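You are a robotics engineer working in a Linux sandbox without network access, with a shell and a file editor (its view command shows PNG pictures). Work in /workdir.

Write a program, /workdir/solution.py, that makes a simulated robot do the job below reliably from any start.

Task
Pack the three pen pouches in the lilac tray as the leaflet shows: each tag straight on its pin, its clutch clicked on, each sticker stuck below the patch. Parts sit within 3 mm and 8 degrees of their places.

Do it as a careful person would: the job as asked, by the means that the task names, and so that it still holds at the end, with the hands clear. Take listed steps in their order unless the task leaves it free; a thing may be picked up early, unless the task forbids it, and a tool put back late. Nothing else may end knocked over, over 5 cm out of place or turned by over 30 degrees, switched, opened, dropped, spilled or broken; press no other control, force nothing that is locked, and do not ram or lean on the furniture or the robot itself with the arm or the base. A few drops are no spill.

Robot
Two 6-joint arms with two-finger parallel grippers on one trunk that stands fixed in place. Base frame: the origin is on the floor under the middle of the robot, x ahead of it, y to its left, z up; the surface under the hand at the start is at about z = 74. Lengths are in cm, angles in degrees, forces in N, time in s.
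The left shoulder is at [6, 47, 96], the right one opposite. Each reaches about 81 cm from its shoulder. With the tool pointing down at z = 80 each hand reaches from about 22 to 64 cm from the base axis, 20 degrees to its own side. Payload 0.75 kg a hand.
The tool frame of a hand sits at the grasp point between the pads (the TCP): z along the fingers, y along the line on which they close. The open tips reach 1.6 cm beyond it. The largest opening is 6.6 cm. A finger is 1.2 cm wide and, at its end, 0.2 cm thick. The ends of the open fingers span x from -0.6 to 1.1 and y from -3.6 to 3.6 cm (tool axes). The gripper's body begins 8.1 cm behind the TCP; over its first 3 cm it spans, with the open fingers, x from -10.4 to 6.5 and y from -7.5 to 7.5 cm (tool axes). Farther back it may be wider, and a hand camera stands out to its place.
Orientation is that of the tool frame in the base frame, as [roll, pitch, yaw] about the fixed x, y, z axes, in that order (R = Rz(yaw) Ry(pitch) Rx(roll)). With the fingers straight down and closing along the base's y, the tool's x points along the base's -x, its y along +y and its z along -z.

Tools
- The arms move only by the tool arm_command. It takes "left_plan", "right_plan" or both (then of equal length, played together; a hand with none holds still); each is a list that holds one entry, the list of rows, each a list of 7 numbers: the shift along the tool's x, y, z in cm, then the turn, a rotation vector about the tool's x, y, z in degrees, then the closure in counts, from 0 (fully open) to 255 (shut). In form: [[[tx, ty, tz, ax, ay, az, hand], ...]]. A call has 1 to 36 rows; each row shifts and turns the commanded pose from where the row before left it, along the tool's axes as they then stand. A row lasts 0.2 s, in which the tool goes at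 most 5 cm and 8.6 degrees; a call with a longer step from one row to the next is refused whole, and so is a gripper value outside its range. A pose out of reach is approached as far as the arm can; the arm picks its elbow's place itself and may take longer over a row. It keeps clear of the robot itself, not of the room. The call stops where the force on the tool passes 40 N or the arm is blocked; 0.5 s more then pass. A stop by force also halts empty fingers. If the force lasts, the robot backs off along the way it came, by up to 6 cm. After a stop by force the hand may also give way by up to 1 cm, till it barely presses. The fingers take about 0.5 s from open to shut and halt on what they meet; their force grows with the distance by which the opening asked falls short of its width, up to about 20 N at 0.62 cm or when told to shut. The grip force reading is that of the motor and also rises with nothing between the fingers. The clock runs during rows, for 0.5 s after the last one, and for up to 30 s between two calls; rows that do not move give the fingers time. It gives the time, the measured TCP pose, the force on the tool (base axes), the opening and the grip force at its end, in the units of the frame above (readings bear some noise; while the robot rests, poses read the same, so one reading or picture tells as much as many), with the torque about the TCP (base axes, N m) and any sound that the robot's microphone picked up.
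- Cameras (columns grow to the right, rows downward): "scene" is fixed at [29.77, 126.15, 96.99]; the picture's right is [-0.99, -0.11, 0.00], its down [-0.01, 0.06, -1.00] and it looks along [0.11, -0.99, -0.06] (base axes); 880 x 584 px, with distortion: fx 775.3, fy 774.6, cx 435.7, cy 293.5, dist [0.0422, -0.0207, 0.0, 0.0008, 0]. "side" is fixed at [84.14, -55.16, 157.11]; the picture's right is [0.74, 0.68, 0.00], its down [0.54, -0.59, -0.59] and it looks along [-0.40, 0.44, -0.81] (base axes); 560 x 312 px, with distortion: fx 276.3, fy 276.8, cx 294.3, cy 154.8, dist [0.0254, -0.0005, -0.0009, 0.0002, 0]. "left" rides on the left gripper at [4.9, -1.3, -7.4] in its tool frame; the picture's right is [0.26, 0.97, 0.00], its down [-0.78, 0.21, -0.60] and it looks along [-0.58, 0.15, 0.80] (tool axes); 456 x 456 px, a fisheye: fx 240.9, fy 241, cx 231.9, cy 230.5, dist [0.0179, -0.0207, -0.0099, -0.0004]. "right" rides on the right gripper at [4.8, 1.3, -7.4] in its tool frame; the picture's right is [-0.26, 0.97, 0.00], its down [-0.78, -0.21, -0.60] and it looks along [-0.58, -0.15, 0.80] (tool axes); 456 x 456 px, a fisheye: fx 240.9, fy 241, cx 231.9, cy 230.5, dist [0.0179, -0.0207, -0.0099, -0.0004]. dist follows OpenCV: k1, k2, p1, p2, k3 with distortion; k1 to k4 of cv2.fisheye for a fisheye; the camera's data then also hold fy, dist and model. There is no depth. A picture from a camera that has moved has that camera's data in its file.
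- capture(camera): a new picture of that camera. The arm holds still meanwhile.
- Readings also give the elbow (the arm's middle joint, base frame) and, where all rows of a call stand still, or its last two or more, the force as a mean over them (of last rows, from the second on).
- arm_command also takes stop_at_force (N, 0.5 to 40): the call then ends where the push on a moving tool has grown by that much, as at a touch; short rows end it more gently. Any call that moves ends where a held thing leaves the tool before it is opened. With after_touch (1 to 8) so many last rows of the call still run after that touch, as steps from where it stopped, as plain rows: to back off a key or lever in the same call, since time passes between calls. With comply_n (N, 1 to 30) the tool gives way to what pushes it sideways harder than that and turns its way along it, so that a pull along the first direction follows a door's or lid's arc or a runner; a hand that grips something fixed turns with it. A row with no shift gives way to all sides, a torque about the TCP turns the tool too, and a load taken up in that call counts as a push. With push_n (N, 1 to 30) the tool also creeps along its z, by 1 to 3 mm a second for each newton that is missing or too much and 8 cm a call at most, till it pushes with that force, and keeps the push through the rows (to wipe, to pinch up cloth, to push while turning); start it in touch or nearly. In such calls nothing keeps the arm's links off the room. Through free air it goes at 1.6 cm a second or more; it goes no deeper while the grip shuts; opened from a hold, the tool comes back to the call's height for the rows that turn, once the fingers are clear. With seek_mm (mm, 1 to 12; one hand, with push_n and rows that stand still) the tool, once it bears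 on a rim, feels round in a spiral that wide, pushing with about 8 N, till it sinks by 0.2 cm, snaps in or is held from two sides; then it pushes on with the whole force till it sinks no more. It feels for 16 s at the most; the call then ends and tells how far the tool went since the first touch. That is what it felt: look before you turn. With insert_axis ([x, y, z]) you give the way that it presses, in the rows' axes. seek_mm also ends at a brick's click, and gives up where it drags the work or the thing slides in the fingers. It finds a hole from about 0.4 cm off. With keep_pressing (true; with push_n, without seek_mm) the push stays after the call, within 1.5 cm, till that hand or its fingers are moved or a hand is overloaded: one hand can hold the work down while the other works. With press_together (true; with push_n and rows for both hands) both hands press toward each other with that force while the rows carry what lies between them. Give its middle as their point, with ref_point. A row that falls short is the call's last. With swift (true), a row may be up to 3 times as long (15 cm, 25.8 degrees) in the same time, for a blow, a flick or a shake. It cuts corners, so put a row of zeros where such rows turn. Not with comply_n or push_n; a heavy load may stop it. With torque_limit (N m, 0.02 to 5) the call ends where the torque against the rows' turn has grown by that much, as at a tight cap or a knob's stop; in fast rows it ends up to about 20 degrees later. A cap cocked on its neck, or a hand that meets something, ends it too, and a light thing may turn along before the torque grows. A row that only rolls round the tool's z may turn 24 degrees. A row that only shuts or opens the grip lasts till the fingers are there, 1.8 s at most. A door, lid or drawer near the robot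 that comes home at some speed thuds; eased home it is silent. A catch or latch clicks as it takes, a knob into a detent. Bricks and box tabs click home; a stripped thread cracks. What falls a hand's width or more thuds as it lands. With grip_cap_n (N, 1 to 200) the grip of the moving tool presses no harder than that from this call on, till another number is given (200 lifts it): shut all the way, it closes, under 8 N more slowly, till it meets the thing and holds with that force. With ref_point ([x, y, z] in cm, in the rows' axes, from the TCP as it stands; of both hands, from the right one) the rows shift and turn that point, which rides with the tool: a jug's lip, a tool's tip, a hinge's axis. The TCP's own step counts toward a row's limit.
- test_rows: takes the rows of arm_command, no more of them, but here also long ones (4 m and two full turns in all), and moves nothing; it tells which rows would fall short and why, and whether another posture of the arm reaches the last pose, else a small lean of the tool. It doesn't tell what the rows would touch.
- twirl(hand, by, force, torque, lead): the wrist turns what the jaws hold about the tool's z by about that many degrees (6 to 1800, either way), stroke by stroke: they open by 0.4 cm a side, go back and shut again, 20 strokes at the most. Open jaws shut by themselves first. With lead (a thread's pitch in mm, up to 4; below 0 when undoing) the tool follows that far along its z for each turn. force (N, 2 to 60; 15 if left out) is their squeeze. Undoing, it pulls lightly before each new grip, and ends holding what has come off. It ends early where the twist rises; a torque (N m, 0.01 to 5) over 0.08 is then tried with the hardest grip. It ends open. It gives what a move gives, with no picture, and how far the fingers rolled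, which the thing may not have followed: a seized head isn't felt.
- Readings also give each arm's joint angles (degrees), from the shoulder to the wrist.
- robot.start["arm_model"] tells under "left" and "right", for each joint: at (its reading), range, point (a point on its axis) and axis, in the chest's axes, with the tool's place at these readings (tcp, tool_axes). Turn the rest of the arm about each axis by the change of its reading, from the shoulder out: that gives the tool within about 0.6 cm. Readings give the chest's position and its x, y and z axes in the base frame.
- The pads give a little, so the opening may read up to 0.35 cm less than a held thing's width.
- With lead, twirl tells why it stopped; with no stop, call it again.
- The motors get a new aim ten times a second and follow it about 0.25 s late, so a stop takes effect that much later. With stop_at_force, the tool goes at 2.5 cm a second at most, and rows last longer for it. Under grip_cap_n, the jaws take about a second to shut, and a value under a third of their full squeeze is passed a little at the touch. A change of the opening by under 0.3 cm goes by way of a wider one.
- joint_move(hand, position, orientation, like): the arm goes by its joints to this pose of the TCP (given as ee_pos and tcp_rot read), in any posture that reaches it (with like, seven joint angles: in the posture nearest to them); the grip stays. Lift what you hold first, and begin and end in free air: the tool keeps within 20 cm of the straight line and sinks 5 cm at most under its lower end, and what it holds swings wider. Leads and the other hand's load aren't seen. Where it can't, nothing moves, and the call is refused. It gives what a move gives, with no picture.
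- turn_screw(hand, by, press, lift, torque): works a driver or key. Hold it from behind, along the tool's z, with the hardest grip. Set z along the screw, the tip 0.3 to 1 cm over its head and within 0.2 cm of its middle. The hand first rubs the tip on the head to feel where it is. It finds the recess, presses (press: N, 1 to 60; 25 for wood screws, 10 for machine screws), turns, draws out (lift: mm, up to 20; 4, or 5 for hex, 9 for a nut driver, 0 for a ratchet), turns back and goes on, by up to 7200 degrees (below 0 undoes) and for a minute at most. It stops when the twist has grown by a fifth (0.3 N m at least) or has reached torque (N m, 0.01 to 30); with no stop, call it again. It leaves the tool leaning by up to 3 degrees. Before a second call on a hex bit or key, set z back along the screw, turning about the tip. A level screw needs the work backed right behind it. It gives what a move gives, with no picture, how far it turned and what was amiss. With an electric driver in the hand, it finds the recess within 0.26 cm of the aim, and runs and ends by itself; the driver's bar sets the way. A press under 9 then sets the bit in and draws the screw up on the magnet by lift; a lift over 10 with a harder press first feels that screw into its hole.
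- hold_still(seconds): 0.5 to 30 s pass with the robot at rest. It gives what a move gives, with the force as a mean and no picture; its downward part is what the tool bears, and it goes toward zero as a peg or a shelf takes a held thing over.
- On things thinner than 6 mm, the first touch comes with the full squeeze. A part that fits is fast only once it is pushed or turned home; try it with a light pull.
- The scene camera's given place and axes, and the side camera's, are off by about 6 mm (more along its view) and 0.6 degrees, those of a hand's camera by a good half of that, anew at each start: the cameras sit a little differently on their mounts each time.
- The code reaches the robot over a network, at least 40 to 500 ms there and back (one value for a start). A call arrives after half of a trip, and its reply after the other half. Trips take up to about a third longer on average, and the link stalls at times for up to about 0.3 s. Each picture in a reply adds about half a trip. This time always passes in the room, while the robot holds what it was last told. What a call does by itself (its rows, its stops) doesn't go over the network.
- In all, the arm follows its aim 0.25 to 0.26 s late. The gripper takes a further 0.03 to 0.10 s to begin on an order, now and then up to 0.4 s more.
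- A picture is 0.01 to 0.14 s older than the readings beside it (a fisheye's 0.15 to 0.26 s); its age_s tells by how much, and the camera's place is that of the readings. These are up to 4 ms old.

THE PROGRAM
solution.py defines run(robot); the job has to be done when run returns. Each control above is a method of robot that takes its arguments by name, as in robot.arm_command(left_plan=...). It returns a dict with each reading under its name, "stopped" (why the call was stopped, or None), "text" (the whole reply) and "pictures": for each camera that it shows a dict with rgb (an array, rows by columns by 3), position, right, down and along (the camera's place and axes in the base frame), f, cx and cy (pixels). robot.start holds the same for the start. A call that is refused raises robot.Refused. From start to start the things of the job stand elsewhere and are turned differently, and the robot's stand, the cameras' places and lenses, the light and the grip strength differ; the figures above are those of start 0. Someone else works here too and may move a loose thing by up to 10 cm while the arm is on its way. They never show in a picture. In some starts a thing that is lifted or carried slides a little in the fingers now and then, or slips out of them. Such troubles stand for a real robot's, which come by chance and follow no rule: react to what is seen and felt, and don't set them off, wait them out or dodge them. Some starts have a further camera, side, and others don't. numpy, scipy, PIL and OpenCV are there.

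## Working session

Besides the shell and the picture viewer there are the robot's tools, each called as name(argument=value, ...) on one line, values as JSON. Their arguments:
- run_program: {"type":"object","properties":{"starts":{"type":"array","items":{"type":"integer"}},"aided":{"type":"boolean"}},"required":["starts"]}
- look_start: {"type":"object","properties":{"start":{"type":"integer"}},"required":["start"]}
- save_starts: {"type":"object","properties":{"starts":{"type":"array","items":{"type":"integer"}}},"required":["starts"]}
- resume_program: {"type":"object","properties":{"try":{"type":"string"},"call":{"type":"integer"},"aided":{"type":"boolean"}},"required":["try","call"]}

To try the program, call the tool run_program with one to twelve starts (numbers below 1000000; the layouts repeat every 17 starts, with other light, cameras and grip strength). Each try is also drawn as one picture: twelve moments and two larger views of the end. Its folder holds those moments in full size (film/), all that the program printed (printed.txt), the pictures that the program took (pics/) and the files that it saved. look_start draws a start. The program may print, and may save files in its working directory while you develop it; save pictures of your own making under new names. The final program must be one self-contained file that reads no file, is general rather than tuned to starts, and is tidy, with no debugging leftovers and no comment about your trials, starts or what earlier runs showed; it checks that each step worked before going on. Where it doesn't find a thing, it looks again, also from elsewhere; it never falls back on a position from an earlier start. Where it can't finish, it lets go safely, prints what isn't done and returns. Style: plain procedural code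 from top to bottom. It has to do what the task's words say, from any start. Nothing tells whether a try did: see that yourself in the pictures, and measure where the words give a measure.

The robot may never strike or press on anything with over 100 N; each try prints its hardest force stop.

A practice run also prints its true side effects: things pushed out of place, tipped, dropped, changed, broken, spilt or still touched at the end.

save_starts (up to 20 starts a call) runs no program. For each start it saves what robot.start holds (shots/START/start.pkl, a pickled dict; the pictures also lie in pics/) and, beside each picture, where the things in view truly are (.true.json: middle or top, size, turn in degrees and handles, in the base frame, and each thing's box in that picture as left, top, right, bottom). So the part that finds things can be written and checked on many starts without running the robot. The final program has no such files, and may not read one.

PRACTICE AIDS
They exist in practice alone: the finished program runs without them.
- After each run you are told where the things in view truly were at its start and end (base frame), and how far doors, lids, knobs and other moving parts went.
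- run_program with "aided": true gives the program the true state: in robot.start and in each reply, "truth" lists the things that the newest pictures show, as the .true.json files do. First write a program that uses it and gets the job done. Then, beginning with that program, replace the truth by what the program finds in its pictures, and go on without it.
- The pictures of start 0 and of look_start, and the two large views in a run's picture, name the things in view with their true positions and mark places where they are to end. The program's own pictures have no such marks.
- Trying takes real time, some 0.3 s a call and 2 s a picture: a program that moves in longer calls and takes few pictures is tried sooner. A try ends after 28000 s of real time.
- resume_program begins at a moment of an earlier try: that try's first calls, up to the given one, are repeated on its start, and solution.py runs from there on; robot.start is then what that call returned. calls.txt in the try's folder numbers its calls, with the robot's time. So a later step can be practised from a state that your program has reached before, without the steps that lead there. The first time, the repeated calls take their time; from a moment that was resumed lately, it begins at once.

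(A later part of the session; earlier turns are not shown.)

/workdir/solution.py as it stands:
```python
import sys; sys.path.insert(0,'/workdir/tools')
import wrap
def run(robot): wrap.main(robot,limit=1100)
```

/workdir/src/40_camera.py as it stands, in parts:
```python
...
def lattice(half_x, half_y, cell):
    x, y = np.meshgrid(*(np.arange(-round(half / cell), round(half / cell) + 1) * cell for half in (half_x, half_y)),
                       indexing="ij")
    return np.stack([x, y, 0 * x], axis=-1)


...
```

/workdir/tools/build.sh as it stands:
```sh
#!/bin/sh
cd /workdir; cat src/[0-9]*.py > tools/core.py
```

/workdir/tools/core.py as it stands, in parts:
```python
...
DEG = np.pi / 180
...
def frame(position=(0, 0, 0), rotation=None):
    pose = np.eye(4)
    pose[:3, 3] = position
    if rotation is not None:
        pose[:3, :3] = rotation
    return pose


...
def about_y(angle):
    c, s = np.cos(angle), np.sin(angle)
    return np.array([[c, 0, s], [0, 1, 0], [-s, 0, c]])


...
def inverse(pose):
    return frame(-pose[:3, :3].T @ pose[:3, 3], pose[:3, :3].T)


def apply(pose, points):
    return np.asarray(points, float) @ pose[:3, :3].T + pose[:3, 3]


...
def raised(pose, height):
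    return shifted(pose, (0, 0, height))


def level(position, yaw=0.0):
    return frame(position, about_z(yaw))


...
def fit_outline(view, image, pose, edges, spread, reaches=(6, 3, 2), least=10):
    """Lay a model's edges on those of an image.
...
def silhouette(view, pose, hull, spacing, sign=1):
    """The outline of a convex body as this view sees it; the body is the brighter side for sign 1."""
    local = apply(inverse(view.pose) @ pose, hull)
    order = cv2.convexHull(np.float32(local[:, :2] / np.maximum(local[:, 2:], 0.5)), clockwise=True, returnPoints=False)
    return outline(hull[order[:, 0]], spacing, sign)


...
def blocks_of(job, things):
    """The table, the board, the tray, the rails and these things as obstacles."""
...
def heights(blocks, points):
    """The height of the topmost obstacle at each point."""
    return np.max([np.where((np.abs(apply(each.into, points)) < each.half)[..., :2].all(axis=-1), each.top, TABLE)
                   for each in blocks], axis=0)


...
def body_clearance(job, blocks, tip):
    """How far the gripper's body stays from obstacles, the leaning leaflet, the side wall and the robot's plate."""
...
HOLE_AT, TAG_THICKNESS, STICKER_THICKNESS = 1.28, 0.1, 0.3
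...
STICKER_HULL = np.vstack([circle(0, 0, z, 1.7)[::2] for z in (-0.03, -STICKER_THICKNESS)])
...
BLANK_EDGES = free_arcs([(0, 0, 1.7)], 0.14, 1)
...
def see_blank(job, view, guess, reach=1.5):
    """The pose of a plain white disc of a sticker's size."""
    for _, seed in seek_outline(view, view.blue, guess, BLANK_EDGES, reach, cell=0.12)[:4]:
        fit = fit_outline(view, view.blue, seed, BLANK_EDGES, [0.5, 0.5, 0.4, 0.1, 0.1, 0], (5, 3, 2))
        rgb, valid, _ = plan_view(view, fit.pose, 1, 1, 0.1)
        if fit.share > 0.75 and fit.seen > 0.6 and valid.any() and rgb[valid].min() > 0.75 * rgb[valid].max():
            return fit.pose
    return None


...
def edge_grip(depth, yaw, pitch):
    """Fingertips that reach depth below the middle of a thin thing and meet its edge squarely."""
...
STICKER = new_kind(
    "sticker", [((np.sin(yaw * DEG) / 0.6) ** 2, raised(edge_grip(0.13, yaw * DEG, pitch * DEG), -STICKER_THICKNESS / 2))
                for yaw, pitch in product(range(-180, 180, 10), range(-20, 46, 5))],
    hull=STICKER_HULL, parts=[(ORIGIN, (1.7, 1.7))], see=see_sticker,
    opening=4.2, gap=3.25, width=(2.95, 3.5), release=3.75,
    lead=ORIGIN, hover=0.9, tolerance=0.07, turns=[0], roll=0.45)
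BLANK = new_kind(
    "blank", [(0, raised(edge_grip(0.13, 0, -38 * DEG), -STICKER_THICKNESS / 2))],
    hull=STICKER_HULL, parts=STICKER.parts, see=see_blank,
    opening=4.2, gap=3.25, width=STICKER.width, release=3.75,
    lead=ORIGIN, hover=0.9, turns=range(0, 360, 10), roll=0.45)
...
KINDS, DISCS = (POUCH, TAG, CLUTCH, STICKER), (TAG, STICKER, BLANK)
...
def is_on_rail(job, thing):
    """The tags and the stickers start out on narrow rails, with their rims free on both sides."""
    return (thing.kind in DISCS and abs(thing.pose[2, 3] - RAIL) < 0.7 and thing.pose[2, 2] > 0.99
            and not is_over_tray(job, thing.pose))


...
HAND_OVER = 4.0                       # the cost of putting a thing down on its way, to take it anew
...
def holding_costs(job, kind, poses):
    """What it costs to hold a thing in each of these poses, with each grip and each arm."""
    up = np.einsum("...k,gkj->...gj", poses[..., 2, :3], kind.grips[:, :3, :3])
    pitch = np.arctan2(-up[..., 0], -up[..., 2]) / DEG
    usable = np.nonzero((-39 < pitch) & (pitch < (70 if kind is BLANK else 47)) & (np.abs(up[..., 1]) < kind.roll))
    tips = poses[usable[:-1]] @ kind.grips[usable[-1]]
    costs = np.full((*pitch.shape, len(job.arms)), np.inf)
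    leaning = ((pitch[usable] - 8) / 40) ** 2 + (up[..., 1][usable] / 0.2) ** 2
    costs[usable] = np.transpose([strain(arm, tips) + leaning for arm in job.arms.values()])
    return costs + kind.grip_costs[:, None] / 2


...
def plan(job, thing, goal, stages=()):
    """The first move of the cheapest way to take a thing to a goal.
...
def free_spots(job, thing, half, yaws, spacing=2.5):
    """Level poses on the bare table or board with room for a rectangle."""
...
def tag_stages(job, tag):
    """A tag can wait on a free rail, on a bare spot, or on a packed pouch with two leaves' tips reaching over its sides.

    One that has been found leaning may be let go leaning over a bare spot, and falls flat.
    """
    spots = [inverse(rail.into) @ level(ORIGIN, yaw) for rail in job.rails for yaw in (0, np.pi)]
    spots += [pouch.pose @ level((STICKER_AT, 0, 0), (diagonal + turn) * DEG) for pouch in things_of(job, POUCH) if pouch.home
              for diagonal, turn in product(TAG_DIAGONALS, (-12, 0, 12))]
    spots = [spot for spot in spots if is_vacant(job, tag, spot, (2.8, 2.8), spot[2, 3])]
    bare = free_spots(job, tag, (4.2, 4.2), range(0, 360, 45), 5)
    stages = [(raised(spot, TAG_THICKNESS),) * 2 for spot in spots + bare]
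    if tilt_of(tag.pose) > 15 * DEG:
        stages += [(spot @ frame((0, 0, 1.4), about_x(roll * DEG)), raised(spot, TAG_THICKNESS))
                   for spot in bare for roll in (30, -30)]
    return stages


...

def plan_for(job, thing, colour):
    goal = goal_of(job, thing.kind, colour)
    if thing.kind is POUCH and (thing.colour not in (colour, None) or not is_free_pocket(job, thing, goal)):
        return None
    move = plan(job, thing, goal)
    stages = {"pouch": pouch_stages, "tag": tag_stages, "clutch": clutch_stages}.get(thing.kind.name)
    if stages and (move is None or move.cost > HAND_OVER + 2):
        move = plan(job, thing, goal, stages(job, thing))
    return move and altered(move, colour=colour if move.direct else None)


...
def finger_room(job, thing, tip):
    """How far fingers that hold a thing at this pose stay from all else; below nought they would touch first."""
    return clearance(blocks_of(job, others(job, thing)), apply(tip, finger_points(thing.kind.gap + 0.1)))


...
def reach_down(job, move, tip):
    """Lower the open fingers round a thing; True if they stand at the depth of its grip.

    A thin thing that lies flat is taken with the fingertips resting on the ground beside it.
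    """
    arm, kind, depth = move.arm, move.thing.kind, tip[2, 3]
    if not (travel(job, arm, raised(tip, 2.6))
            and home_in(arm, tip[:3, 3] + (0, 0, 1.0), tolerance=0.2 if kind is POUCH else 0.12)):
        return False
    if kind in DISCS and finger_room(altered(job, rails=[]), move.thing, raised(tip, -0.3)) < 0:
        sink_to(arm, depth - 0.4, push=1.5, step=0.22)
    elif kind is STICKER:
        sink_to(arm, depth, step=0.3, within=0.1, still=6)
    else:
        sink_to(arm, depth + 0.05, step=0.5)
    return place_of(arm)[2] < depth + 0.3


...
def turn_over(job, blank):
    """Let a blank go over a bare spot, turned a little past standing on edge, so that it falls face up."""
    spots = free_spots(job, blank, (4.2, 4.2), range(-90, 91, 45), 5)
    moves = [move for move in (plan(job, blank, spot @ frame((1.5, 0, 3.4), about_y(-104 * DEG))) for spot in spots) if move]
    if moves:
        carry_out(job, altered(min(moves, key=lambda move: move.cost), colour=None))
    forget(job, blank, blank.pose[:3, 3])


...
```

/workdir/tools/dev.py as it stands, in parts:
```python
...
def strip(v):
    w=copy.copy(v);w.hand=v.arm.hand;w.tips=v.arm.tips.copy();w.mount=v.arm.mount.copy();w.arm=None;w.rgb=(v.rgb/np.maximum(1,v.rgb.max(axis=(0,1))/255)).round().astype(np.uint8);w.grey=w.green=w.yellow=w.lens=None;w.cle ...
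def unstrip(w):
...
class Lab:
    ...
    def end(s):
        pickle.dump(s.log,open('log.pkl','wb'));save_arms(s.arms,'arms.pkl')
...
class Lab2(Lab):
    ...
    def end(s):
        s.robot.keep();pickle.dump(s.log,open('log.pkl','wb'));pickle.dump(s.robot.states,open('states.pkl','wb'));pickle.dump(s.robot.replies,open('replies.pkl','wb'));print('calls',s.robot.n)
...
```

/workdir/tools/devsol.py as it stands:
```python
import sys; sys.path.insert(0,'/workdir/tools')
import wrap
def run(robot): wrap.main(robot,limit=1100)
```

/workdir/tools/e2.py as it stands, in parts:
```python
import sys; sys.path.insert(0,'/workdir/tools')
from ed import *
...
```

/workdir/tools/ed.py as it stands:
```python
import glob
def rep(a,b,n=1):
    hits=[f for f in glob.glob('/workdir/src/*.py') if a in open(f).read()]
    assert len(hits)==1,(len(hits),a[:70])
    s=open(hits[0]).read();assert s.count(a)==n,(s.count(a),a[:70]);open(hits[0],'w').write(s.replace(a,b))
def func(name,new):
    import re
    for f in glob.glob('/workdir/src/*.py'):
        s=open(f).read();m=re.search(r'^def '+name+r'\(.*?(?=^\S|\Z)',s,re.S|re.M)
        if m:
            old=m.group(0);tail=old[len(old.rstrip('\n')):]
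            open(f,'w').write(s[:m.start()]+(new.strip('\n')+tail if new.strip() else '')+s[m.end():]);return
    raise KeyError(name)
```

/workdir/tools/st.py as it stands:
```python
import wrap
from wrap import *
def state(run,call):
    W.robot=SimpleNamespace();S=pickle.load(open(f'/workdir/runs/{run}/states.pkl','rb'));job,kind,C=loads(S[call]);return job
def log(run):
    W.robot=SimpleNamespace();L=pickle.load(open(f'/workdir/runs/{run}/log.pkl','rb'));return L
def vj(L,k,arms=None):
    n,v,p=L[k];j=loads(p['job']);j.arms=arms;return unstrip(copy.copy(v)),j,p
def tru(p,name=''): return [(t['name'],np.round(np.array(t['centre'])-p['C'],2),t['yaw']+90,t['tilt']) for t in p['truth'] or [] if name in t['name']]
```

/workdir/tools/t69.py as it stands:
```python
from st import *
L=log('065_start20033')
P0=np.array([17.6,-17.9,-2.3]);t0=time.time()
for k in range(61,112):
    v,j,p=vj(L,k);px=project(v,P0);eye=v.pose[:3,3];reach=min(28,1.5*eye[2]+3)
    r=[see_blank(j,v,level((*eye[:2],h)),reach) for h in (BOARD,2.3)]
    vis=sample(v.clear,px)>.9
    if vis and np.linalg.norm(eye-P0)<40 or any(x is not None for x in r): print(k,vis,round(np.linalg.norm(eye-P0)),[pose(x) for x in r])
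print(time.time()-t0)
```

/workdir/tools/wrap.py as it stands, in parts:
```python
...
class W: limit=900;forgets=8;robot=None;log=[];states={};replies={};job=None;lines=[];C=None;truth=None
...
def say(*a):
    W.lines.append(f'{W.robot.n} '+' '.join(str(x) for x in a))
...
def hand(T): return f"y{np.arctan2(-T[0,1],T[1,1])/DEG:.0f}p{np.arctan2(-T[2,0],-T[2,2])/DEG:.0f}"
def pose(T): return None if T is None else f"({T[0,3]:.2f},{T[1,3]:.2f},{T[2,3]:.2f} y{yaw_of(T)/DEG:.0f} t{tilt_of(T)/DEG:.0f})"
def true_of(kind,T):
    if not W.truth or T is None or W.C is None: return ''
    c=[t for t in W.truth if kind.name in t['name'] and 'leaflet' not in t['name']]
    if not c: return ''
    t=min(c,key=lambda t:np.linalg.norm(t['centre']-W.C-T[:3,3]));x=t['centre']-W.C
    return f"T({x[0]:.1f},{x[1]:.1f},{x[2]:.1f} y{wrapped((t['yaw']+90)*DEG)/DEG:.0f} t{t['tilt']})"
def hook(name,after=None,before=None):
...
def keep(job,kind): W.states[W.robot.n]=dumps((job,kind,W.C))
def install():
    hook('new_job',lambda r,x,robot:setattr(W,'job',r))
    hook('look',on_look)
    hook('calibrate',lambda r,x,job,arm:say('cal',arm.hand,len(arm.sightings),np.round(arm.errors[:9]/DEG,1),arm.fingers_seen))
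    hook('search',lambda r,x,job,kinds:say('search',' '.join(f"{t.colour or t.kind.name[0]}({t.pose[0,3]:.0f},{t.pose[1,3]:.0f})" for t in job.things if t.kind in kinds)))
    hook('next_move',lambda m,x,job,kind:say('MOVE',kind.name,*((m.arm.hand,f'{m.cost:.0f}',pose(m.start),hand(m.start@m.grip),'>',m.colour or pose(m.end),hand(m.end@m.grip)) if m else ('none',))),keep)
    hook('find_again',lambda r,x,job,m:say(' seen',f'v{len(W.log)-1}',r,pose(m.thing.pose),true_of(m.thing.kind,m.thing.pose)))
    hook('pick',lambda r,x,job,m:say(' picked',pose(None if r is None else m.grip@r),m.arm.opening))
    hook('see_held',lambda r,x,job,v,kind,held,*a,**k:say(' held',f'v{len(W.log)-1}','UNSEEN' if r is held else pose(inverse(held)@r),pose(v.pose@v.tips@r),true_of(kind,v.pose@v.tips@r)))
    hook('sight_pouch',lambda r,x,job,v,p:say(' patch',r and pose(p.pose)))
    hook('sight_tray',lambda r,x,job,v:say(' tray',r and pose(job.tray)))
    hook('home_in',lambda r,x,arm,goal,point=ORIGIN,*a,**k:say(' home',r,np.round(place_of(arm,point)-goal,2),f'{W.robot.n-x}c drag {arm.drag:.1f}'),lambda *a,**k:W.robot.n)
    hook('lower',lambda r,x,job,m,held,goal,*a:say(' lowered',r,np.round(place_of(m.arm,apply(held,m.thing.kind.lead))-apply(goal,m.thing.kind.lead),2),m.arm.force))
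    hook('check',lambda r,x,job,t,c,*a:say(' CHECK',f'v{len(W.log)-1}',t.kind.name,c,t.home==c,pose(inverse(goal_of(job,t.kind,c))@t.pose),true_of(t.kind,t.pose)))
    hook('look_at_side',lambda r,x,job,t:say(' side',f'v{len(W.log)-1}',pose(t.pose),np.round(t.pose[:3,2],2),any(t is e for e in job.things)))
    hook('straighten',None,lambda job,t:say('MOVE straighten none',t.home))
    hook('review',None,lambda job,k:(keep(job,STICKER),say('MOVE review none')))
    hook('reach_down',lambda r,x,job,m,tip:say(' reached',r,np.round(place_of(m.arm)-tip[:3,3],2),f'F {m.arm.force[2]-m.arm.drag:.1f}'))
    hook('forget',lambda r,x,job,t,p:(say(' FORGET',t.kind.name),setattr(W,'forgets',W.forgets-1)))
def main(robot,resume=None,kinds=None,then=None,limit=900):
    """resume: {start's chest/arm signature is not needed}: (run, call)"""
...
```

```bash
cd /workdir && sed -i 's/w.grey=w.green=w.yellow=w.lens=None/w.grey=w.green=w.blue=w.yellow=w.lens=None/' tools/dev.py && cat > tools/e3.py <<'EOF'
import sys; sys.path.insert(0,'/workdir/tools')
from ed import *
rep('''        fit = fit_outline(view, view.blue, seed, BLANK_EDGES, [0.5, 0.5, 0.4, 0.1, 0.1, 0], (5, 3, 2))
''','''        rim = silhouette(view, seed, STICKER_HULL, 0.14)
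        fit = fit_outline(view, view.blue, seed, rim, [0.5, 0.5, 0.4, 0.1, 0.1, 0], (5, 3, 2))
''')
EOF
python tools/e3.py && sh tools/build.sh && cd tools && python t69.py | head -12; cat > t70.py <<'EOF'
from st import *
import sys
rng=np.random.default_rng(1)
for run,call in (('065_start20033',518),):
    job=state(run,call)
    for x,y in [(17.6,-17.9)]+[(rng.uniform(-16,20),rng.uniform(-45,25)) for _ in range(14)]:
        z=heights(blocks_of(job,job.things),apply(level((x,y,0)),lattice(1.7,1.7,.5))).max()+.3
        b=SimpleNamespace(kind=BLANK,pose=level((x,y,z)),home=None,failures=0,colour=None,distance=0);job.things.append(b)
        t0=time.time()
        spots=free_spots(job,b,(4.2,4.2),range(-90,91,45),5)
        moves=[m for m in (plan(job,b,s@frame((1.5,0,3.4),about_y(-104*DEG))) for s in spots) if m]
        m=min(moves,key=lambda m:m.cost) if moves else None
        print(np.round((x,y,z),1),len(spots),len(moves),m and (m.arm.hand,round(m.cost,1),hand(m.start@m.grip),pose(m.end),hand(m.end@m.grip),np.round(m.end[:3,2],2)),round(time.time()-t0,1),end=' ')
        b.kind=STICKER;cs=[]
        for yaw in range(-180,180,45):
            b.pose=level((x,y,z),yaw*DEG);m=plan_for(job,b,'red');cs.append(m and round(m.cost))
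        print(cs)
        job.things.remove(b) if False else job.things.pop()
EOF
python t70.py
```

```text
62 True 31 ['(17.60,-17.90,-1.99 y-0 t5)', None]
63 True 27 ['(17.71,-17.82,-2.29 y-0 t5)', None]
65 True 45 ['(-7.22,-33.34,-0.68 y0 t3)', None]
68 True 27 [None, None]
77 True 27 ['(17.72,-17.79,-2.17 y-0 t5)', None]
79 True 26 ['(17.40,-17.94,-1.63 y-0 t5)', None]
80 True 32 [None, None]
81 False 42 ['(-7.32,-33.50,-0.45 y0 t3)', '(-7.43,-33.55,0.11 y-0 t8)']
82 True 38 [None, None]
84 True 31 ['(17.65,-17.95,-2.04 y0 t4)', None]
93 True 26 ['(17.09,-18.12,-1.57 y-0 t5)', None]
94 True 30 ['(17.36,-17.98,-1.75 y-0 t7)', None]
[ 17.6 -17.9  -2.2] 100 18 ('right', np.float64(13.9), 'y-120p-38', '(4.30,-26.50,1.80 y90 t104)', 'y-90p66', array([-0.  ,  0.97, -0.24])) 2.0 [3, 3, 5, 4, 2, 3, 5, 4]
[ 2.4 21.5 -1.3] 100 55 ('left', np.float64(7.0), 'y50p-38', '(-5.70,31.50,1.80 y-90 t104)', 'y90p66', array([-0.  , -0.97, -0.24])) 4.8 [None, None, 5, 5, 6, 5, 6, 7]
[-10.8  21.4  -1.3] 100 71 ('left', np.float64(6.8), 'y-0p-38', '(-5.70,31.50,1.80 y-90 t104)', 'y90p66', array([-0.  , -0.97, -0.24])) 8.4 [5, 2, 2, 4, 4, 2, 2, 4]
[ -4.8 -15.4  -1.3] 100 18 ('right', np.float64(7.3), 'y-90p-38', '(4.30,-26.50,1.80 y90 t104)', 'y-90p66', array([-0.  ,  0.97, -0.24])) 3.3 [4, 2, 1, 2, 3, 1, 1, 1]
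[ 13.8 -16.4  -2.2] 100 18 ('right', np.float64(14.7), 'y-100p-38', '(4.30,-26.50,1.80 y90 t104)', 'y-90p66', array([-0.  ,  0.97, -0.24])) 1.9 [2, 2, 2, 2, 1, 2, 2, 2]
[  3.8 -43.1  -2.2] 100 18 ('right', np.float64(6.5), 'y20p-38', '(4.30,-26.50,1.80 y90 t104)', 'y-90p66', array([-0.  ,  0.97, -0.24])) 2.7 [1, 2, 1, 1, 1, 1, 1, 2]
[11.1 -7.3  0.3] 100 18 ('right', np.float64(42.8), 'y-90p-38', '(4.30,-26.50,1.80 y90 t104)', 'y-90p66', array([-0.  ,  0.97, -0.24])) 2.3 [1, 2, 3, 1, 0, 1, 2, 2]
[-4.1 10.2  2.6] 100 71 ('right', np.float64(6.4), 'y170p-38', '(4.30,-26.50,1.80 y90 t104)', 'y-90p66', array([-0.  ,  0.97, -0.24])) 4.4 [2, 2, 2, 2, 1, 1, 1, 2]
[ -5.1 -13.3   0.3] 100 18 ('right', np.float64(6.4), 'y-70p-38', '(4.30,-26.50,1.80 y90 t104)', 'y-90p66', array([-0.  ,  0.97, -0.24])) 2.9 [4, 2, 1, 2, 3, 1, 1, 2]
[-11.2 -16.8  -0.1] 100 18 ('right', np.float64(6.2), 'y120p-38', '(4.30,-26.50,1.80 y90 t104)', 'y-90p66', array([-0.  ,  0.97, -0.24])) 2.4 [1, 1, 1, 1, 1, 1, 1, 1]
[ -8.7 -26.6  -1.3] 100 18 ('right', np.float64(6.8), 'y150p-38', '(4.30,-26.50,1.80 y90 t104)', 'y-90p66', array([-0.  ,  0.97, -0.24])) 3.1 [2, 1, 1, 1, 1, 1, 1, 1]
[ 11.  -25.4  -1.3] 100 18 ('right', np.float64(6.9), 'y-80p-38', '(4.30,-26.50,1.80 y90 t104)', 'y-90p66', array([-0.  ,  0.97, -0.24])) 2.3 [2, 2, 1, 1, 1, 1, 1, 1]
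[ 1.5 23.7 -1.3] 100 55 ('left', np.float64(6.9), 'y40p-38', '(-5.70,31.50,1.80 y-90 t104)', 'y90p66', array([-0.  , -0.97, -0.24])) 5.5 [None, None, 5, 5, 6, 5, 6, 6]
[18.6  5.7 -2.2] 100 0 None 0.2 [None, None, None, None, None, None, None, None]
[  3.5 -25.6  -1.3] 100 18 ('right', np.float64(6.6), 'y-40p-38', '(4.30,-26.50,1.80 y90 t104)', 'y-90p66', array([-0.  ,  0.97, -0.24])) 3.3 [2, 1, 1, 1, 1, 1, 1, 1]
```

```bash
cd /workdir && cat > tools/e4.py <<'EOF'
import sys; sys.path.insert(0,'/workdir/tools')
from ed import *
rep('''[(0, raised(edge_grip(0.13, 0, -38 * DEG), -STICKER_THICKNESS / 2))],''','''[(0, raised(edge_grip(0.13, 0, pitch * DEG), -STICKER_THICKNESS / 2)) for pitch in (-35, 40)],''')
rep('''    usable = np.nonzero((-39 < pitch) & (pitch < (70 if kind is BLANK else 47)) & (np.abs(up[..., 1]) < kind.roll))
''','''    low, high = (-70, 70) if kind is BLANK else (-39, 47)
    usable = np.nonzero((low < pitch) & (pitch < high) & (np.abs(up[..., 1]) < kind.roll))
''')
EOF
python tools/e4.py && sh tools/build.sh && cd tools && cat > t70.py <<'EOF'
from st import *
import sys
rng=np.random.default_rng(1)
for run,call in (('065_start20033',518),):
    job=state(run,call)
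    print([np.round(inverse(r.into)[:2,3],1) for r in job.rails])
    for x,y in [(17.6,-17.9)]+[(rng.uniform(-16,20),rng.uniform(-45,25)) for _ in range(8)]:
        z=heights(blocks_of(job,job.things),apply(level((x,y,0)),lattice(1.7,1.7,.5))).max()+.3
        b=SimpleNamespace(kind=BLANK,pose=level((x,y,z)),home=None,failures=0,colour=None,distance=0);job.things.append(b)
        print(np.round((x,y,z),1))
        for h in (4.2,5.2,6.2):
            t0=time.time()
            spots=free_spots(job,b,(4.2,4.2),range(0,360,45),5)
            moves=[m for m in (plan(job,b,s@frame((1.5,0,h),about_y(-104*DEG))) for s in spots) if m]
            for sg in (-1,1):
                ms=[m for m in moves if sg*m.grip[0,2]>0]
                m=min(ms,key=lambda m:m.cost) if ms else None
                print('   ',h,len(spots),len(ms),m and (m.arm.hand,round(float(m.cost),1),hand(m.start@m.grip),pose(m.end),hand(m.end@m.grip),round(float(body_clearance(job,blocks_of(job,job.things),m.end@m.grip)),1),round(float(body_clearance(job,blocks_of(job,job.things),m.start@m.grip)),1)),round(time.time()-t0,1))
        job.things.pop()
EOF
python t70.py
```

```text
[array([ -0.8, -19. ]), array([ -7.4, -19. ]), array([  5.8, -18.9]), array([  5.8, -33.6]), array([ -0.8, -33.5]), array([ -7.4, -33.6])]
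[ 17.6 -17.9  -2.2]
    4.2 156 28 ('right', 7.4, 'y-130p-35', '(-0.70,-26.50,2.60 y90 t104)', 'y-90p69', 0.9, 1.2) 4.0
    4.2 156 0 None 4.0
    5.2 156 32 ('right', 7.4, 'y-130p-35', '(4.30,-26.50,3.60 y90 t104)', 'y-90p69', 0.9, 1.2) 4.1
    5.2 156 1 ('right', 35.0, 'y50p40', '(-2.20,-25.00,3.60 y-180 t104)', 'y-0p-64', -0.0, 1.6) 4.1
    6.2 156 37 ('right', 6.9, 'y-130p-35', '(4.30,-26.50,4.60 y90 t104)', 'y-90p69', 1.8, 1.2) 4.0
    6.2 156 1 ('right', 33.4, 'y50p40', '(-2.20,-45.00,3.70 y-180 t104)', 'y-0p-64', -0.0, 1.6) 4.0
[ 2.4 21.5 -1.3]
    4.2 156 74 ('left', 6.4, 'y50p-35', '(-1.76,43.94,1.70 y45 t104)', 'y-135p69', 1.0, 2.1) 7.0
    4.2 156 0 None 7.0
    5.2 156 79 ('left', 5.9, 'y50p-35', '(-1.76,23.94,3.60 y45 t104)', 'y-135p69', 2.0, 2.1) 6.6
    5.2 156 0 None 6.6
    6.2 156 77 ('left', 5.6, 'y50p-35', '(-1.76,23.94,4.60 y45 t104)', 'y-135p69', 3.0, 2.1) 6.5
    6.2 156 2 ('left', 7.0, 'y-130p40', '(-4.20,25.00,4.60 y0 t104)', 'y-180p-64', 1.3, 2.6) 6.5
[-10.8  21.4  -1.3]
    4.2 156 98 ('left', 6.2, 'y10p-35', '(-1.76,43.94,1.70 y45 t104)', 'y-135p69', 1.0, 2.1) 12.4
    4.2 156 0 None 12.4
    5.2 156 105 ('left', 5.7, 'y10p-35', '(-1.76,23.94,3.60 y45 t104)', 'y-135p69', 2.0, 2.1) 11.3
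    5.2 156 1 ('right', 34.4, 'y50p40', '(-2.20,-25.00,3.60 y-180 t104)', 'y-0p-64', -0.0, 1.3) 11.3
    6.2 156 108 ('left', 5.4, 'y10p-35', '(-1.76,23.94,4.60 y45 t104)', 'y-135p69', 3.0, 2.1) 11.5
    6.2 156 2 ('left', 7.4, 'y-160p40', '(-4.20,30.00,4.60 y0 t104)', 'y-180p-64', 1.3, 2.6) 11.5
[ -4.8 -15.4  -1.3]
    4.2 156 28 ('right', 6.9, 'y-90p-35', '(-0.70,-26.50,2.60 y90 t104)', 'y-90p69', 0.7, 2.1) 5.8
    4.2 156 0 None 5.8
    5.2 156 32 ('right', 6.8, 'y-90p-35', '(4.30,-26.50,3.60 y90 t104)', 'y-90p69', 0.9, 2.1) 5.9
    5.2 156 1 ('right', 35.3, 'y100p40', '(-2.20,-25.00,3.60 y-180 t104)', 'y-0p-64', -0.0, 2.6) 5.9
    6.2 156 37 ('right', 6.3, 'y-90p-35', '(4.30,-26.50,4.60 y90 t104)', 'y-90p69', 1.8, 2.1) 5.8
    6.2 156 1 ('right', 33.7, 'y100p40', '(-2.20,-45.00,3.70 y-180 t104)', 'y-0p-64', -0.0, 2.6) 5.8
[ 13.8 -16.4  -2.2]
    4.2 156 28 ('right', 8.1, 'y-120p-35', '(-0.70,-26.50,2.60 y90 t104)', 'y-90p69', 0.9, 1.2) 3.7
    4.2 156 0 None 3.7
    5.2 156 32 ('right', 8.0, 'y-120p-35', '(4.30,-26.50,3.60 y90 t104)', 'y-90p69', 0.9, 1.2) 3.7
    5.2 156 1 ('right', 35.8, 'y60p40', '(-2.20,-25.00,3.60 y-180 t104)', 'y-0p-64', -0.0, 1.7) 3.7
    6.2 156 37 ('right', 7.6, 'y-120p-35', '(4.30,-26.50,4.60 y90 t104)', 'y-90p69', 1.8, 1.2) 4.3
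    6.2 156 1 ('right', 34.2, 'y60p40', '(-2.20,-45.00,3.70 y-180 t104)', 'y-0p-64', -0.0, 1.7) 4.3
[  3.8 -43.1  -2.2]
    4.2 156 28 ('right', 6.2, 'y20p-35', '(-0.70,-26.50,2.60 y90 t104)', 'y-90p69', 0.9, 1.9) 5.3
    4.2 156 0 None 5.3
    5.2 156 32 ('right', 6.1, 'y20p-35', '(4.30,-26.50,3.60 y90 t104)', 'y-90p69', 0.9, 1.9) 5.3
    5.2 156 1 ('right', 35.4, 'y-160p40', '(-2.20,-25.00,3.60 y-180 t104)', 'y-0p-64', -0.0, 1.7) 5.3
    6.2 156 37 ('right', 5.7, 'y20p-35', '(4.30,-26.50,4.60 y90 t104)', 'y-90p69', 1.8, 1.9) 5.3
    6.2 156 1 ('right', 33.8, 'y-160p40', '(-2.20,-45.00,3.70 y-180 t104)', 'y-0p-64', -0.0, 1.7) 5.3
[11.1 -7.3  0.3]
    4.2 156 28 ('right', 30.4, 'y-90p-35', '(-0.70,-26.50,2.60 y90 t104)', 'y-90p69', 0.9, 2.0) 4.1
    4.2 156 0 None 4.1
    5.2 156 31 ('right', 30.3, 'y-90p-35', '(4.30,-26.50,3.60 y90 t104)', 'y-90p69', 0.9, 2.0) 4.3
    5.2 156 2 ('right', 35.4, 'y-0p40', '(-2.20,-25.00,3.60 y-180 t104)', 'y-0p-64', -0.0, 0.6) 4.3
    6.2 156 30 ('right', 29.9, 'y-90p-35', '(4.30,-26.50,4.60 y90 t104)', 'y-90p69', 1.8, 2.0) 4.9
    6.2 156 8 ('right', 15.2, 'y-0p40', '(4.30,-23.50,4.60 y90 t104)', 'y-90p-64', 0.4, 0.6) 4.9
[-4.1 10.2  2.6]
    4.2 156 98 ('left', 6.2, 'y-150p-35', '(-1.76,43.94,1.70 y45 t104)', 'y-135p69', 1.0, 3.5) 8.9
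    4.2 156 0 None 8.9
    5.2 156 105 ('left', 5.7, 'y-150p-35', '(-1.76,23.94,3.60 y45 t104)', 'y-135p69', 2.0, 3.5) 7.6
    5.2 156 1 ('right', 34.1, 'y80p40', '(-2.20,-25.00,3.60 y-180 t104)', 'y-0p-64', -0.0, 2.6) 7.6
    6.2 156 107 ('left', 5.4, 'y-150p-35', '(-1.76,23.94,4.60 y45 t104)', 'y-135p69', 3.0, 3.5) 7.5
    6.2 156 3 ('left', 6.8, 'y-100p40', '(-4.20,25.00,4.60 y0 t104)', 'y-180p-64', 1.3, 4.4) 7.5
[ -5.1 -13.3   0.3]
    4.2 156 28 ('right', 6.3, 'y-50p-35', '(-0.70,-26.50,2.60 y90 t104)', 'y-90p69', 0.4, 2.5) 5.2
    4.2 156 0 None 5.2
    5.2 156 32 ('right', 6.2, 'y-50p-35', '(4.30,-26.50,3.60 y90 t104)', 'y-90p69', 0.7, 2.5) 5.6
    5.2 156 1 ('right', 34.8, 'y130p40', '(-2.20,-25.00,3.60 y-180 t104)', 'y-0p-64', -0.0, 3.0) 5.6
    6.2 156 37 ('right', 5.8, 'y-50p-35', '(4.30,-26.50,4.60 y90 t104)', 'y-90p69', 1.7, 2.5) 5.2
    6.2 156 1 ('right', 33.2, 'y130p40', '(-2.20,-45.00,3.70 y-180 t104)', 'y-0p-64', -0.0, 3.0) 5.2
```

```bash
cd /workdir && cat > tools/e5.py <<'EOF'
import sys; sys.path.insert(0,'/workdir/tools')
from ed import *
rep('''[(0, raised(edge_grip(0.13, 0, pitch * DEG), -STICKER_THICKNESS / 2)) for pitch in (-35, 40)],''','''[(0, raised(edge_grip(0.13, 0, -35 * DEG), -STICKER_THICKNESS / 2))],''')
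rep('''    low, high = (-70, 70) if kind is BLANK else (-39, 47)
    usable = np.nonzero((low < pitch) & (pitch < high) & (np.abs(up[..., 1]) < kind.roll))
''','''    usable = np.nonzero((-39 < pitch) & (pitch < (70 if kind is BLANK else 47)) & (np.abs(up[..., 1]) < kind.roll))
''')
rep('''range(-90, 91, 45), 5)
    moves = [move for move in (plan(job, blank, spot @ frame((1.5, 0, 3.4)''','''range(0, 360, 45), 5)
    moves = [move for move in (plan(job, blank, spot @ frame((1.5, 0, 4.6)''')
EOF
python tools/e5.py && sh tools/build.sh && python - <<'EOF'
import re
s=open('/workdir/tools/wrap.py').read()
s=s.replace("    hook('straighten',","    hook('turn_over',None,lambda job,t:(keep(job,STICKER),say('MOVE turn_over none',pose(t.pose))))\n    hook('straighten',")
s=s.replace("c=[t for t in W.truth if kind.name in t['name']","c=[t for t in W.truth if kind.name.replace('blank','sticker') in t['name']")
open('/workdir/tools/wrap.py','w').write(s)
open('/workdir/solution.py','w').write('''import sys; sys.path.insert(0,'/workdir/tools')
import wrap
def run(robot): wrap.main(robot,resume=('065_start20033',518),limit=800)
''')
EOF
```

```text
(no output)
```

resume_program(try="065_start20033", call=518, aided=true)

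```text
start 20033: the program ran to its end; ended at 1576 s after 144 calls; force stops 0; side effects: none; picture: runs/066_start20033/film.png
truly, at the start (base frame, cm): black pen pouch middle [42.1, 19.0, 77.0], turned -88.0 degrees; small hang tag middle [35.9, -26.5, 76.2], turned -87.0 degrees; domed sticker middle [35.9, -41.1, 76.3], turned -90.0 degrees; blue pen pouch middle [42.5, 10.5, 77.0], turned -91.0 degrees; small hang tag middle [42.5, -26.5, 76.2], turned -94.0 degrees; domed sticker middle [42.5, -41.1, 76.3], turned -90.0 degrees; red pen pouch middle [46.1, 40.5, 76.1], turned -88.0 degrees; small hang tag middle [49.1, -26.5, 76.2], turned -88.0 degrees; domed sticker middle [49.1, -41.1, 76.3], turned -90.0 degrees; pin clutch middle [63.4, -45.3, 74.6], turned -66.0 degrees; pin clutch middle [57.6, -29.7, 74.6], turned -91.0 degrees; pin clutch middle [29.7, -27.2, 74.6], turned -85.0 degrees; lilac packing tray middle [43.3, -7.5, 75.7], turned -90.0 degrees; green work board middle [42.5, -7.5, 75.0], turned -90.0 degrees
truly, at the end (base frame, cm): black pen pouch middle [43.5, 0.6, 77.4], turned -91.0 degrees; small hang tag middle [48.4, -7.1, 78.6], turned -94.0 degrees; domed sticker middle [38.3, -7.3, 78.6], turned -90.0 degrees; blue pen pouch middle [43.5, -7.3, 77.4], turned -90.0 degrees; small hang tag middle [48.4, 0.5, 78.6], turned -89.0 degrees; domed sticker middle [38.4, 0.7, 78.6], turned -92.0 degrees; red pen pouch middle [43.6, -15.3, 77.4], turned -90.0 degrees; small hang tag middle [48.5, -15.5, 78.6], turned -82.0 degrees; domed sticker middle [38.4, -15.2, 78.6], turned -90.0 degrees; pin clutch middle [49.7, -7.3, 79.3], turned -19.0 degrees; pin clutch middle [49.7, 0.6, 79.3], turned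 -62.0 degrees; pin clutch middle [49.8, -15.3, 79.3], turned -39.0 degrees; green work board middle [42.5, -7.5, 75.0], turned -90.0 degrees; lilac packing tray middle [43.4, -7.4, 75.7], turned -90.0 degrees; tagging leaflet middle [78.9, -13.2, 87.3], turned -83.0 degrees
calls 662 views 25 real 203 cpu 26 home 12
```

```bash
cd /workdir && cut -c1-170 runs/066_start20033/trace.txt
```

```text
544 search s(-5,8) s(-5,0)
544 MOVE turn_over none (17.62,-17.89,-2.07 y-0 t0)
548  seen v12 True (17.59,-17.92,-1.98 y-0 t0) T(17.6,-17.9,-2.4 y-164 t180)
553  home True [-0.04 -0.02  0.3 ] 4c drag 4.7
561  reached True [-0.   -0.01 -0.16] F 1.9
563  picked (0.07,0.00,0.14 y0 t0) 3.27
565  held v13 UNSEEN (4.32,-26.28,8.04 y89 t104) T(4.3,-26.6,8.0 y-78 t75)
567  home True [0.02 0.04 0.11] 1c drag 4.7
570  lowered True [-0.03 -0.02  0.08] [-8.84 -6.53  5.25]
572  FORGET blank
572 MOVE sticker none
577 search s(-5,8) s(-5,0) s(4,-25)
579 MOVE sticker right 1 (4.39,-24.99,-1.38 y-46 t0) y-36p5 > red y10p5
582  seen v17 True (4.37,-25.00,-1.36 y-46 t0) T(4.4,-25.0,-1.5 y-46 t0)
584  home True [0.05 0.09 0.28] 1c drag 3.5
590  reached True [-0.01  0.03  0.05] F 2.0
592  picked (-0.05,-0.01,-0.05 y0 t0) 3.28
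594  held v18 (-0.01,-0.01,0.06 y0 t0) (-7.18,-8.27,3.96 y0 t0) T(-7.2,-8.3,3.8 y1 t0)
594  patch (0.00,-8.05,2.05 y-0 t0)
598  home True [-0.01  0.09  0.05] 3c drag 3.9
601  held v19 (-0.01,0.00,0.01 y-0 t0) (-5.10,-7.93,2.62 y-1 t0) T(-5.1,-7.9,2.5 y0 t0)
605  lowered True [ 0.06  0.15 -0.03] [-2.92 -1.35  9.58]
612  home True [-0.07  0.06  0.14] 4c drag 3.5
620  patch (0.22,-7.95,1.99 y0 t0)
620  CHECK v20 sticker red False (-0.10,0.47,-0.01 y1 t0) T(-5.0,-7.5,2.1 y1 t0)
620 MOVE sticker right 1 (-4.98,-7.48,2.29 y1 t0) y11p5 > red y10p5
622  seen v21 True (-4.99,-7.48,2.32 y1 t0) T(-5.0,-7.5,2.1 y1 t0)
625  home True [-0.03 -0.1   0.04] 2c drag 3.5
631  reached True [ 0.02 -0.05 -0.01] F 3.3
633  picked (-0.05,-0.01,-0.01 y0 t0) 3.25
635  held v22 (0.06,0.01,0.01 y-1 t0) (-6.94,-8.06,4.21 y0 t0) T(-6.9,-8.1,4.0 y0 t1)
635  patch (0.16,-7.85,2.05 y-0 t0)
639  home True [-0.03  0.09  0.19] 3c drag 3.6
642  held v23 (0.01,0.00,-0.01 y-0 t0) (-4.96,-7.74,2.72 y-1 t0) T(-4.9,-7.7,2.6 y-1 t0)
646  lowered True [ 0.01  0.12 -0.04] [-2.32 -1.33  9.53]
654  home True [ 0.02  0.08 -0.01] 5c drag 3.7
662  patch (0.27,-7.81,2.01 y-0 t0)
662  CHECK v24 sticker red True (-0.02,0.10,-0.03 y-0 t0) T(-4.9,-7.7,2.1 y0 t0)
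```

View /workdir/runs/066_start20033/film.png

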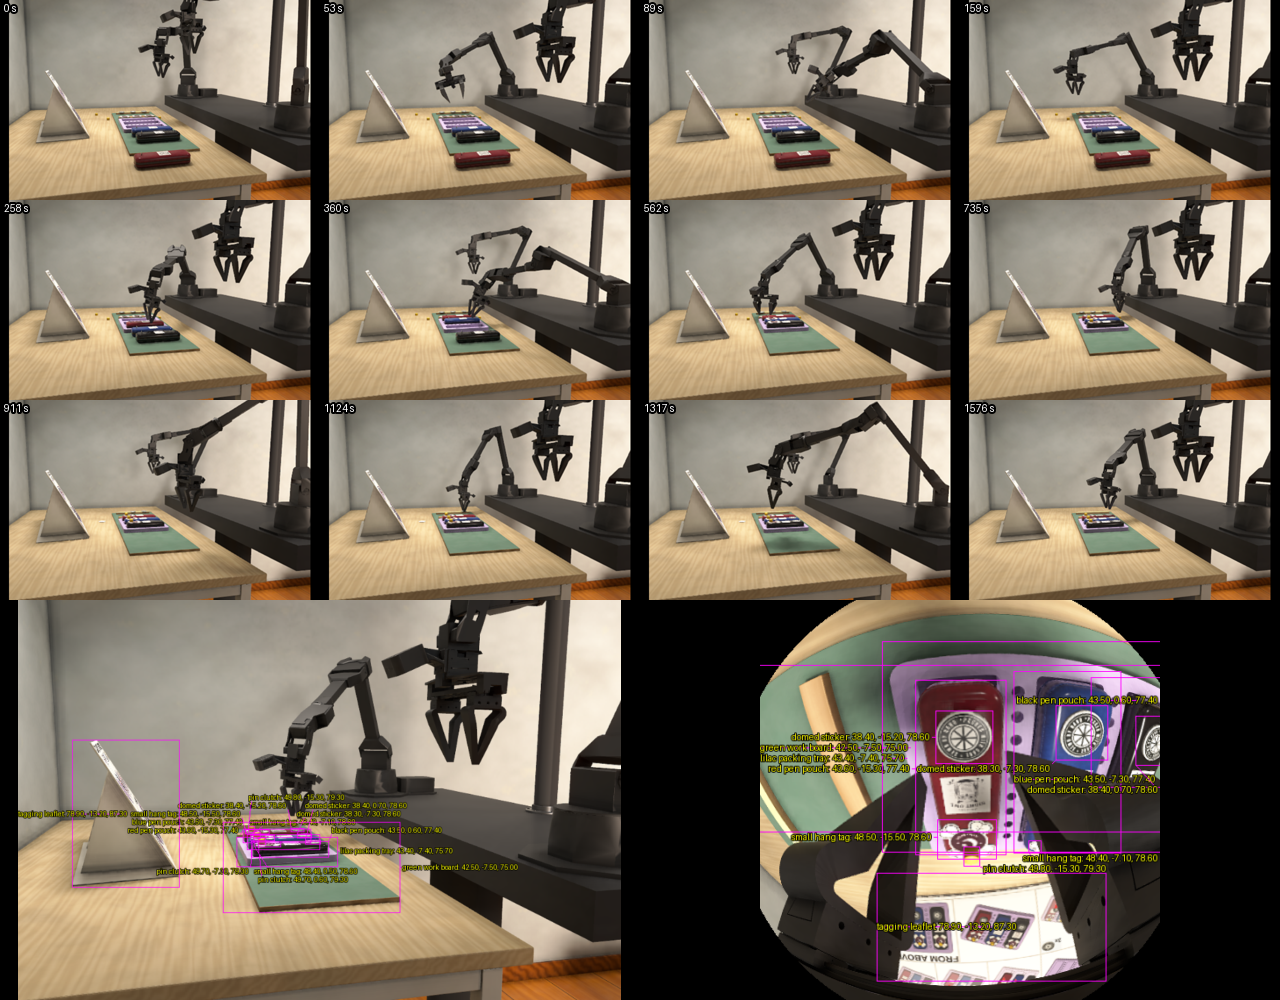

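```bash
cd /workdir && cat > tools/e6.py <<'EOF'
import sys; sys.path.insert(0,'/workdir/tools')
from ed import *
rep('''    if kind in DISCS and finger_room(''','''    if kind is BLANK or kind in DISCS and finger_room(''')
rep('''def plan_for(job, thing, colour):''','''def sticker_stages(job, sticker):
    """Only a sticker that has left its liner already may wait on a bare spot."""
    spots = [] if is_on_rail(job, sticker) else free_spots(job, sticker, (3.5, 3.5), range(0, 360, 90), 5)
    return [(raised(spot, STICKER_THICKNESS),) * 2 for spot in spots]


def plan_for(job, thing, colour):''')
rep('''"clutch": clutch_stages}.get(thing.kind.name)
    if stages and (move is None or move.cost > HAND_OVER + 2):''','''"clutch": clutch_stages, "sticker": sticker_stages}[thing.kind.name]
    if move is None or move.cost > HAND_OVER + 2:''')
EOF
python tools/e6.py && sh tools/build.sh && awk 'length>128' tools/core.py
cd tools && cat > t70.py <<'EOF'
from st import *
job=state('065_start20033',518)
for x,y in ((2.4,21.5),(-1.8,44),(15,30),(-15,40),(20,-40)):
    z=heights(blocks_of(job,job.things),np.array([x,y,0]))+.3
    b=SimpleNamespace(kind=STICKER,pose=level((x,y,z)),home=None,failures=0,colour=None,distance=0);job.things.append(b);cs=[];t0=time.time()
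    for yaw in range(-180,180,45):
        b.pose=level((x,y,z),yaw*DEG);m=plan_for(job,b,'red');cs.append(m and (round(float(m.cost)),m.direct))
    print(x,y,cs,round(time.time()-t0,1));job.things.pop()
EOF
python t70.py; cp devsol.py ../solution.py; cat odd.sh
```

```text
2.4 21.5 [(9, np.False_), (9, np.False_), (5, np.True_), (5, np.True_), (6, np.True_), (5, np.True_), (6, np.True_), (7, np.True_)] 2.3
-1.8 44 [(5, np.True_), (5, np.True_), (5, np.True_), (5, np.True_), (6, np.True_), (9, np.True_), (6, np.True_), (5, np.True_)] 1.3
15 30 [(10, np.False_), (11, np.False_), (10, np.False_), (11, np.False_), (5, np.True_), (5, np.True_), (5, np.True_), (7, np.True_)] 5.0
-15 40 [(7, np.True_), (6, np.True_), (6, np.True_), (6, np.True_), (10, np.False_), (10, np.False_), (10, np.False_), (6, np.True_)] 3.8
20 -40 [(2, np.True_), (4, np.True_), (4, np.True_), (2, np.True_), (2, np.True_), (3, np.True_), (4, np.True_), (3, np.True_)] 7.8
#!/bin/sh
# the unusual moves of a batch
cd /workdir
for d in runs/$1_*; do python tools/brief.py $(basename $d) | grep -E "==|BAD|NO|FORGET|left-tool|FORCE|BLOCK|thud|pop|no-|home-no|x .*x .*x|none|ABORT|Trace" | cut -c1-230; done
```

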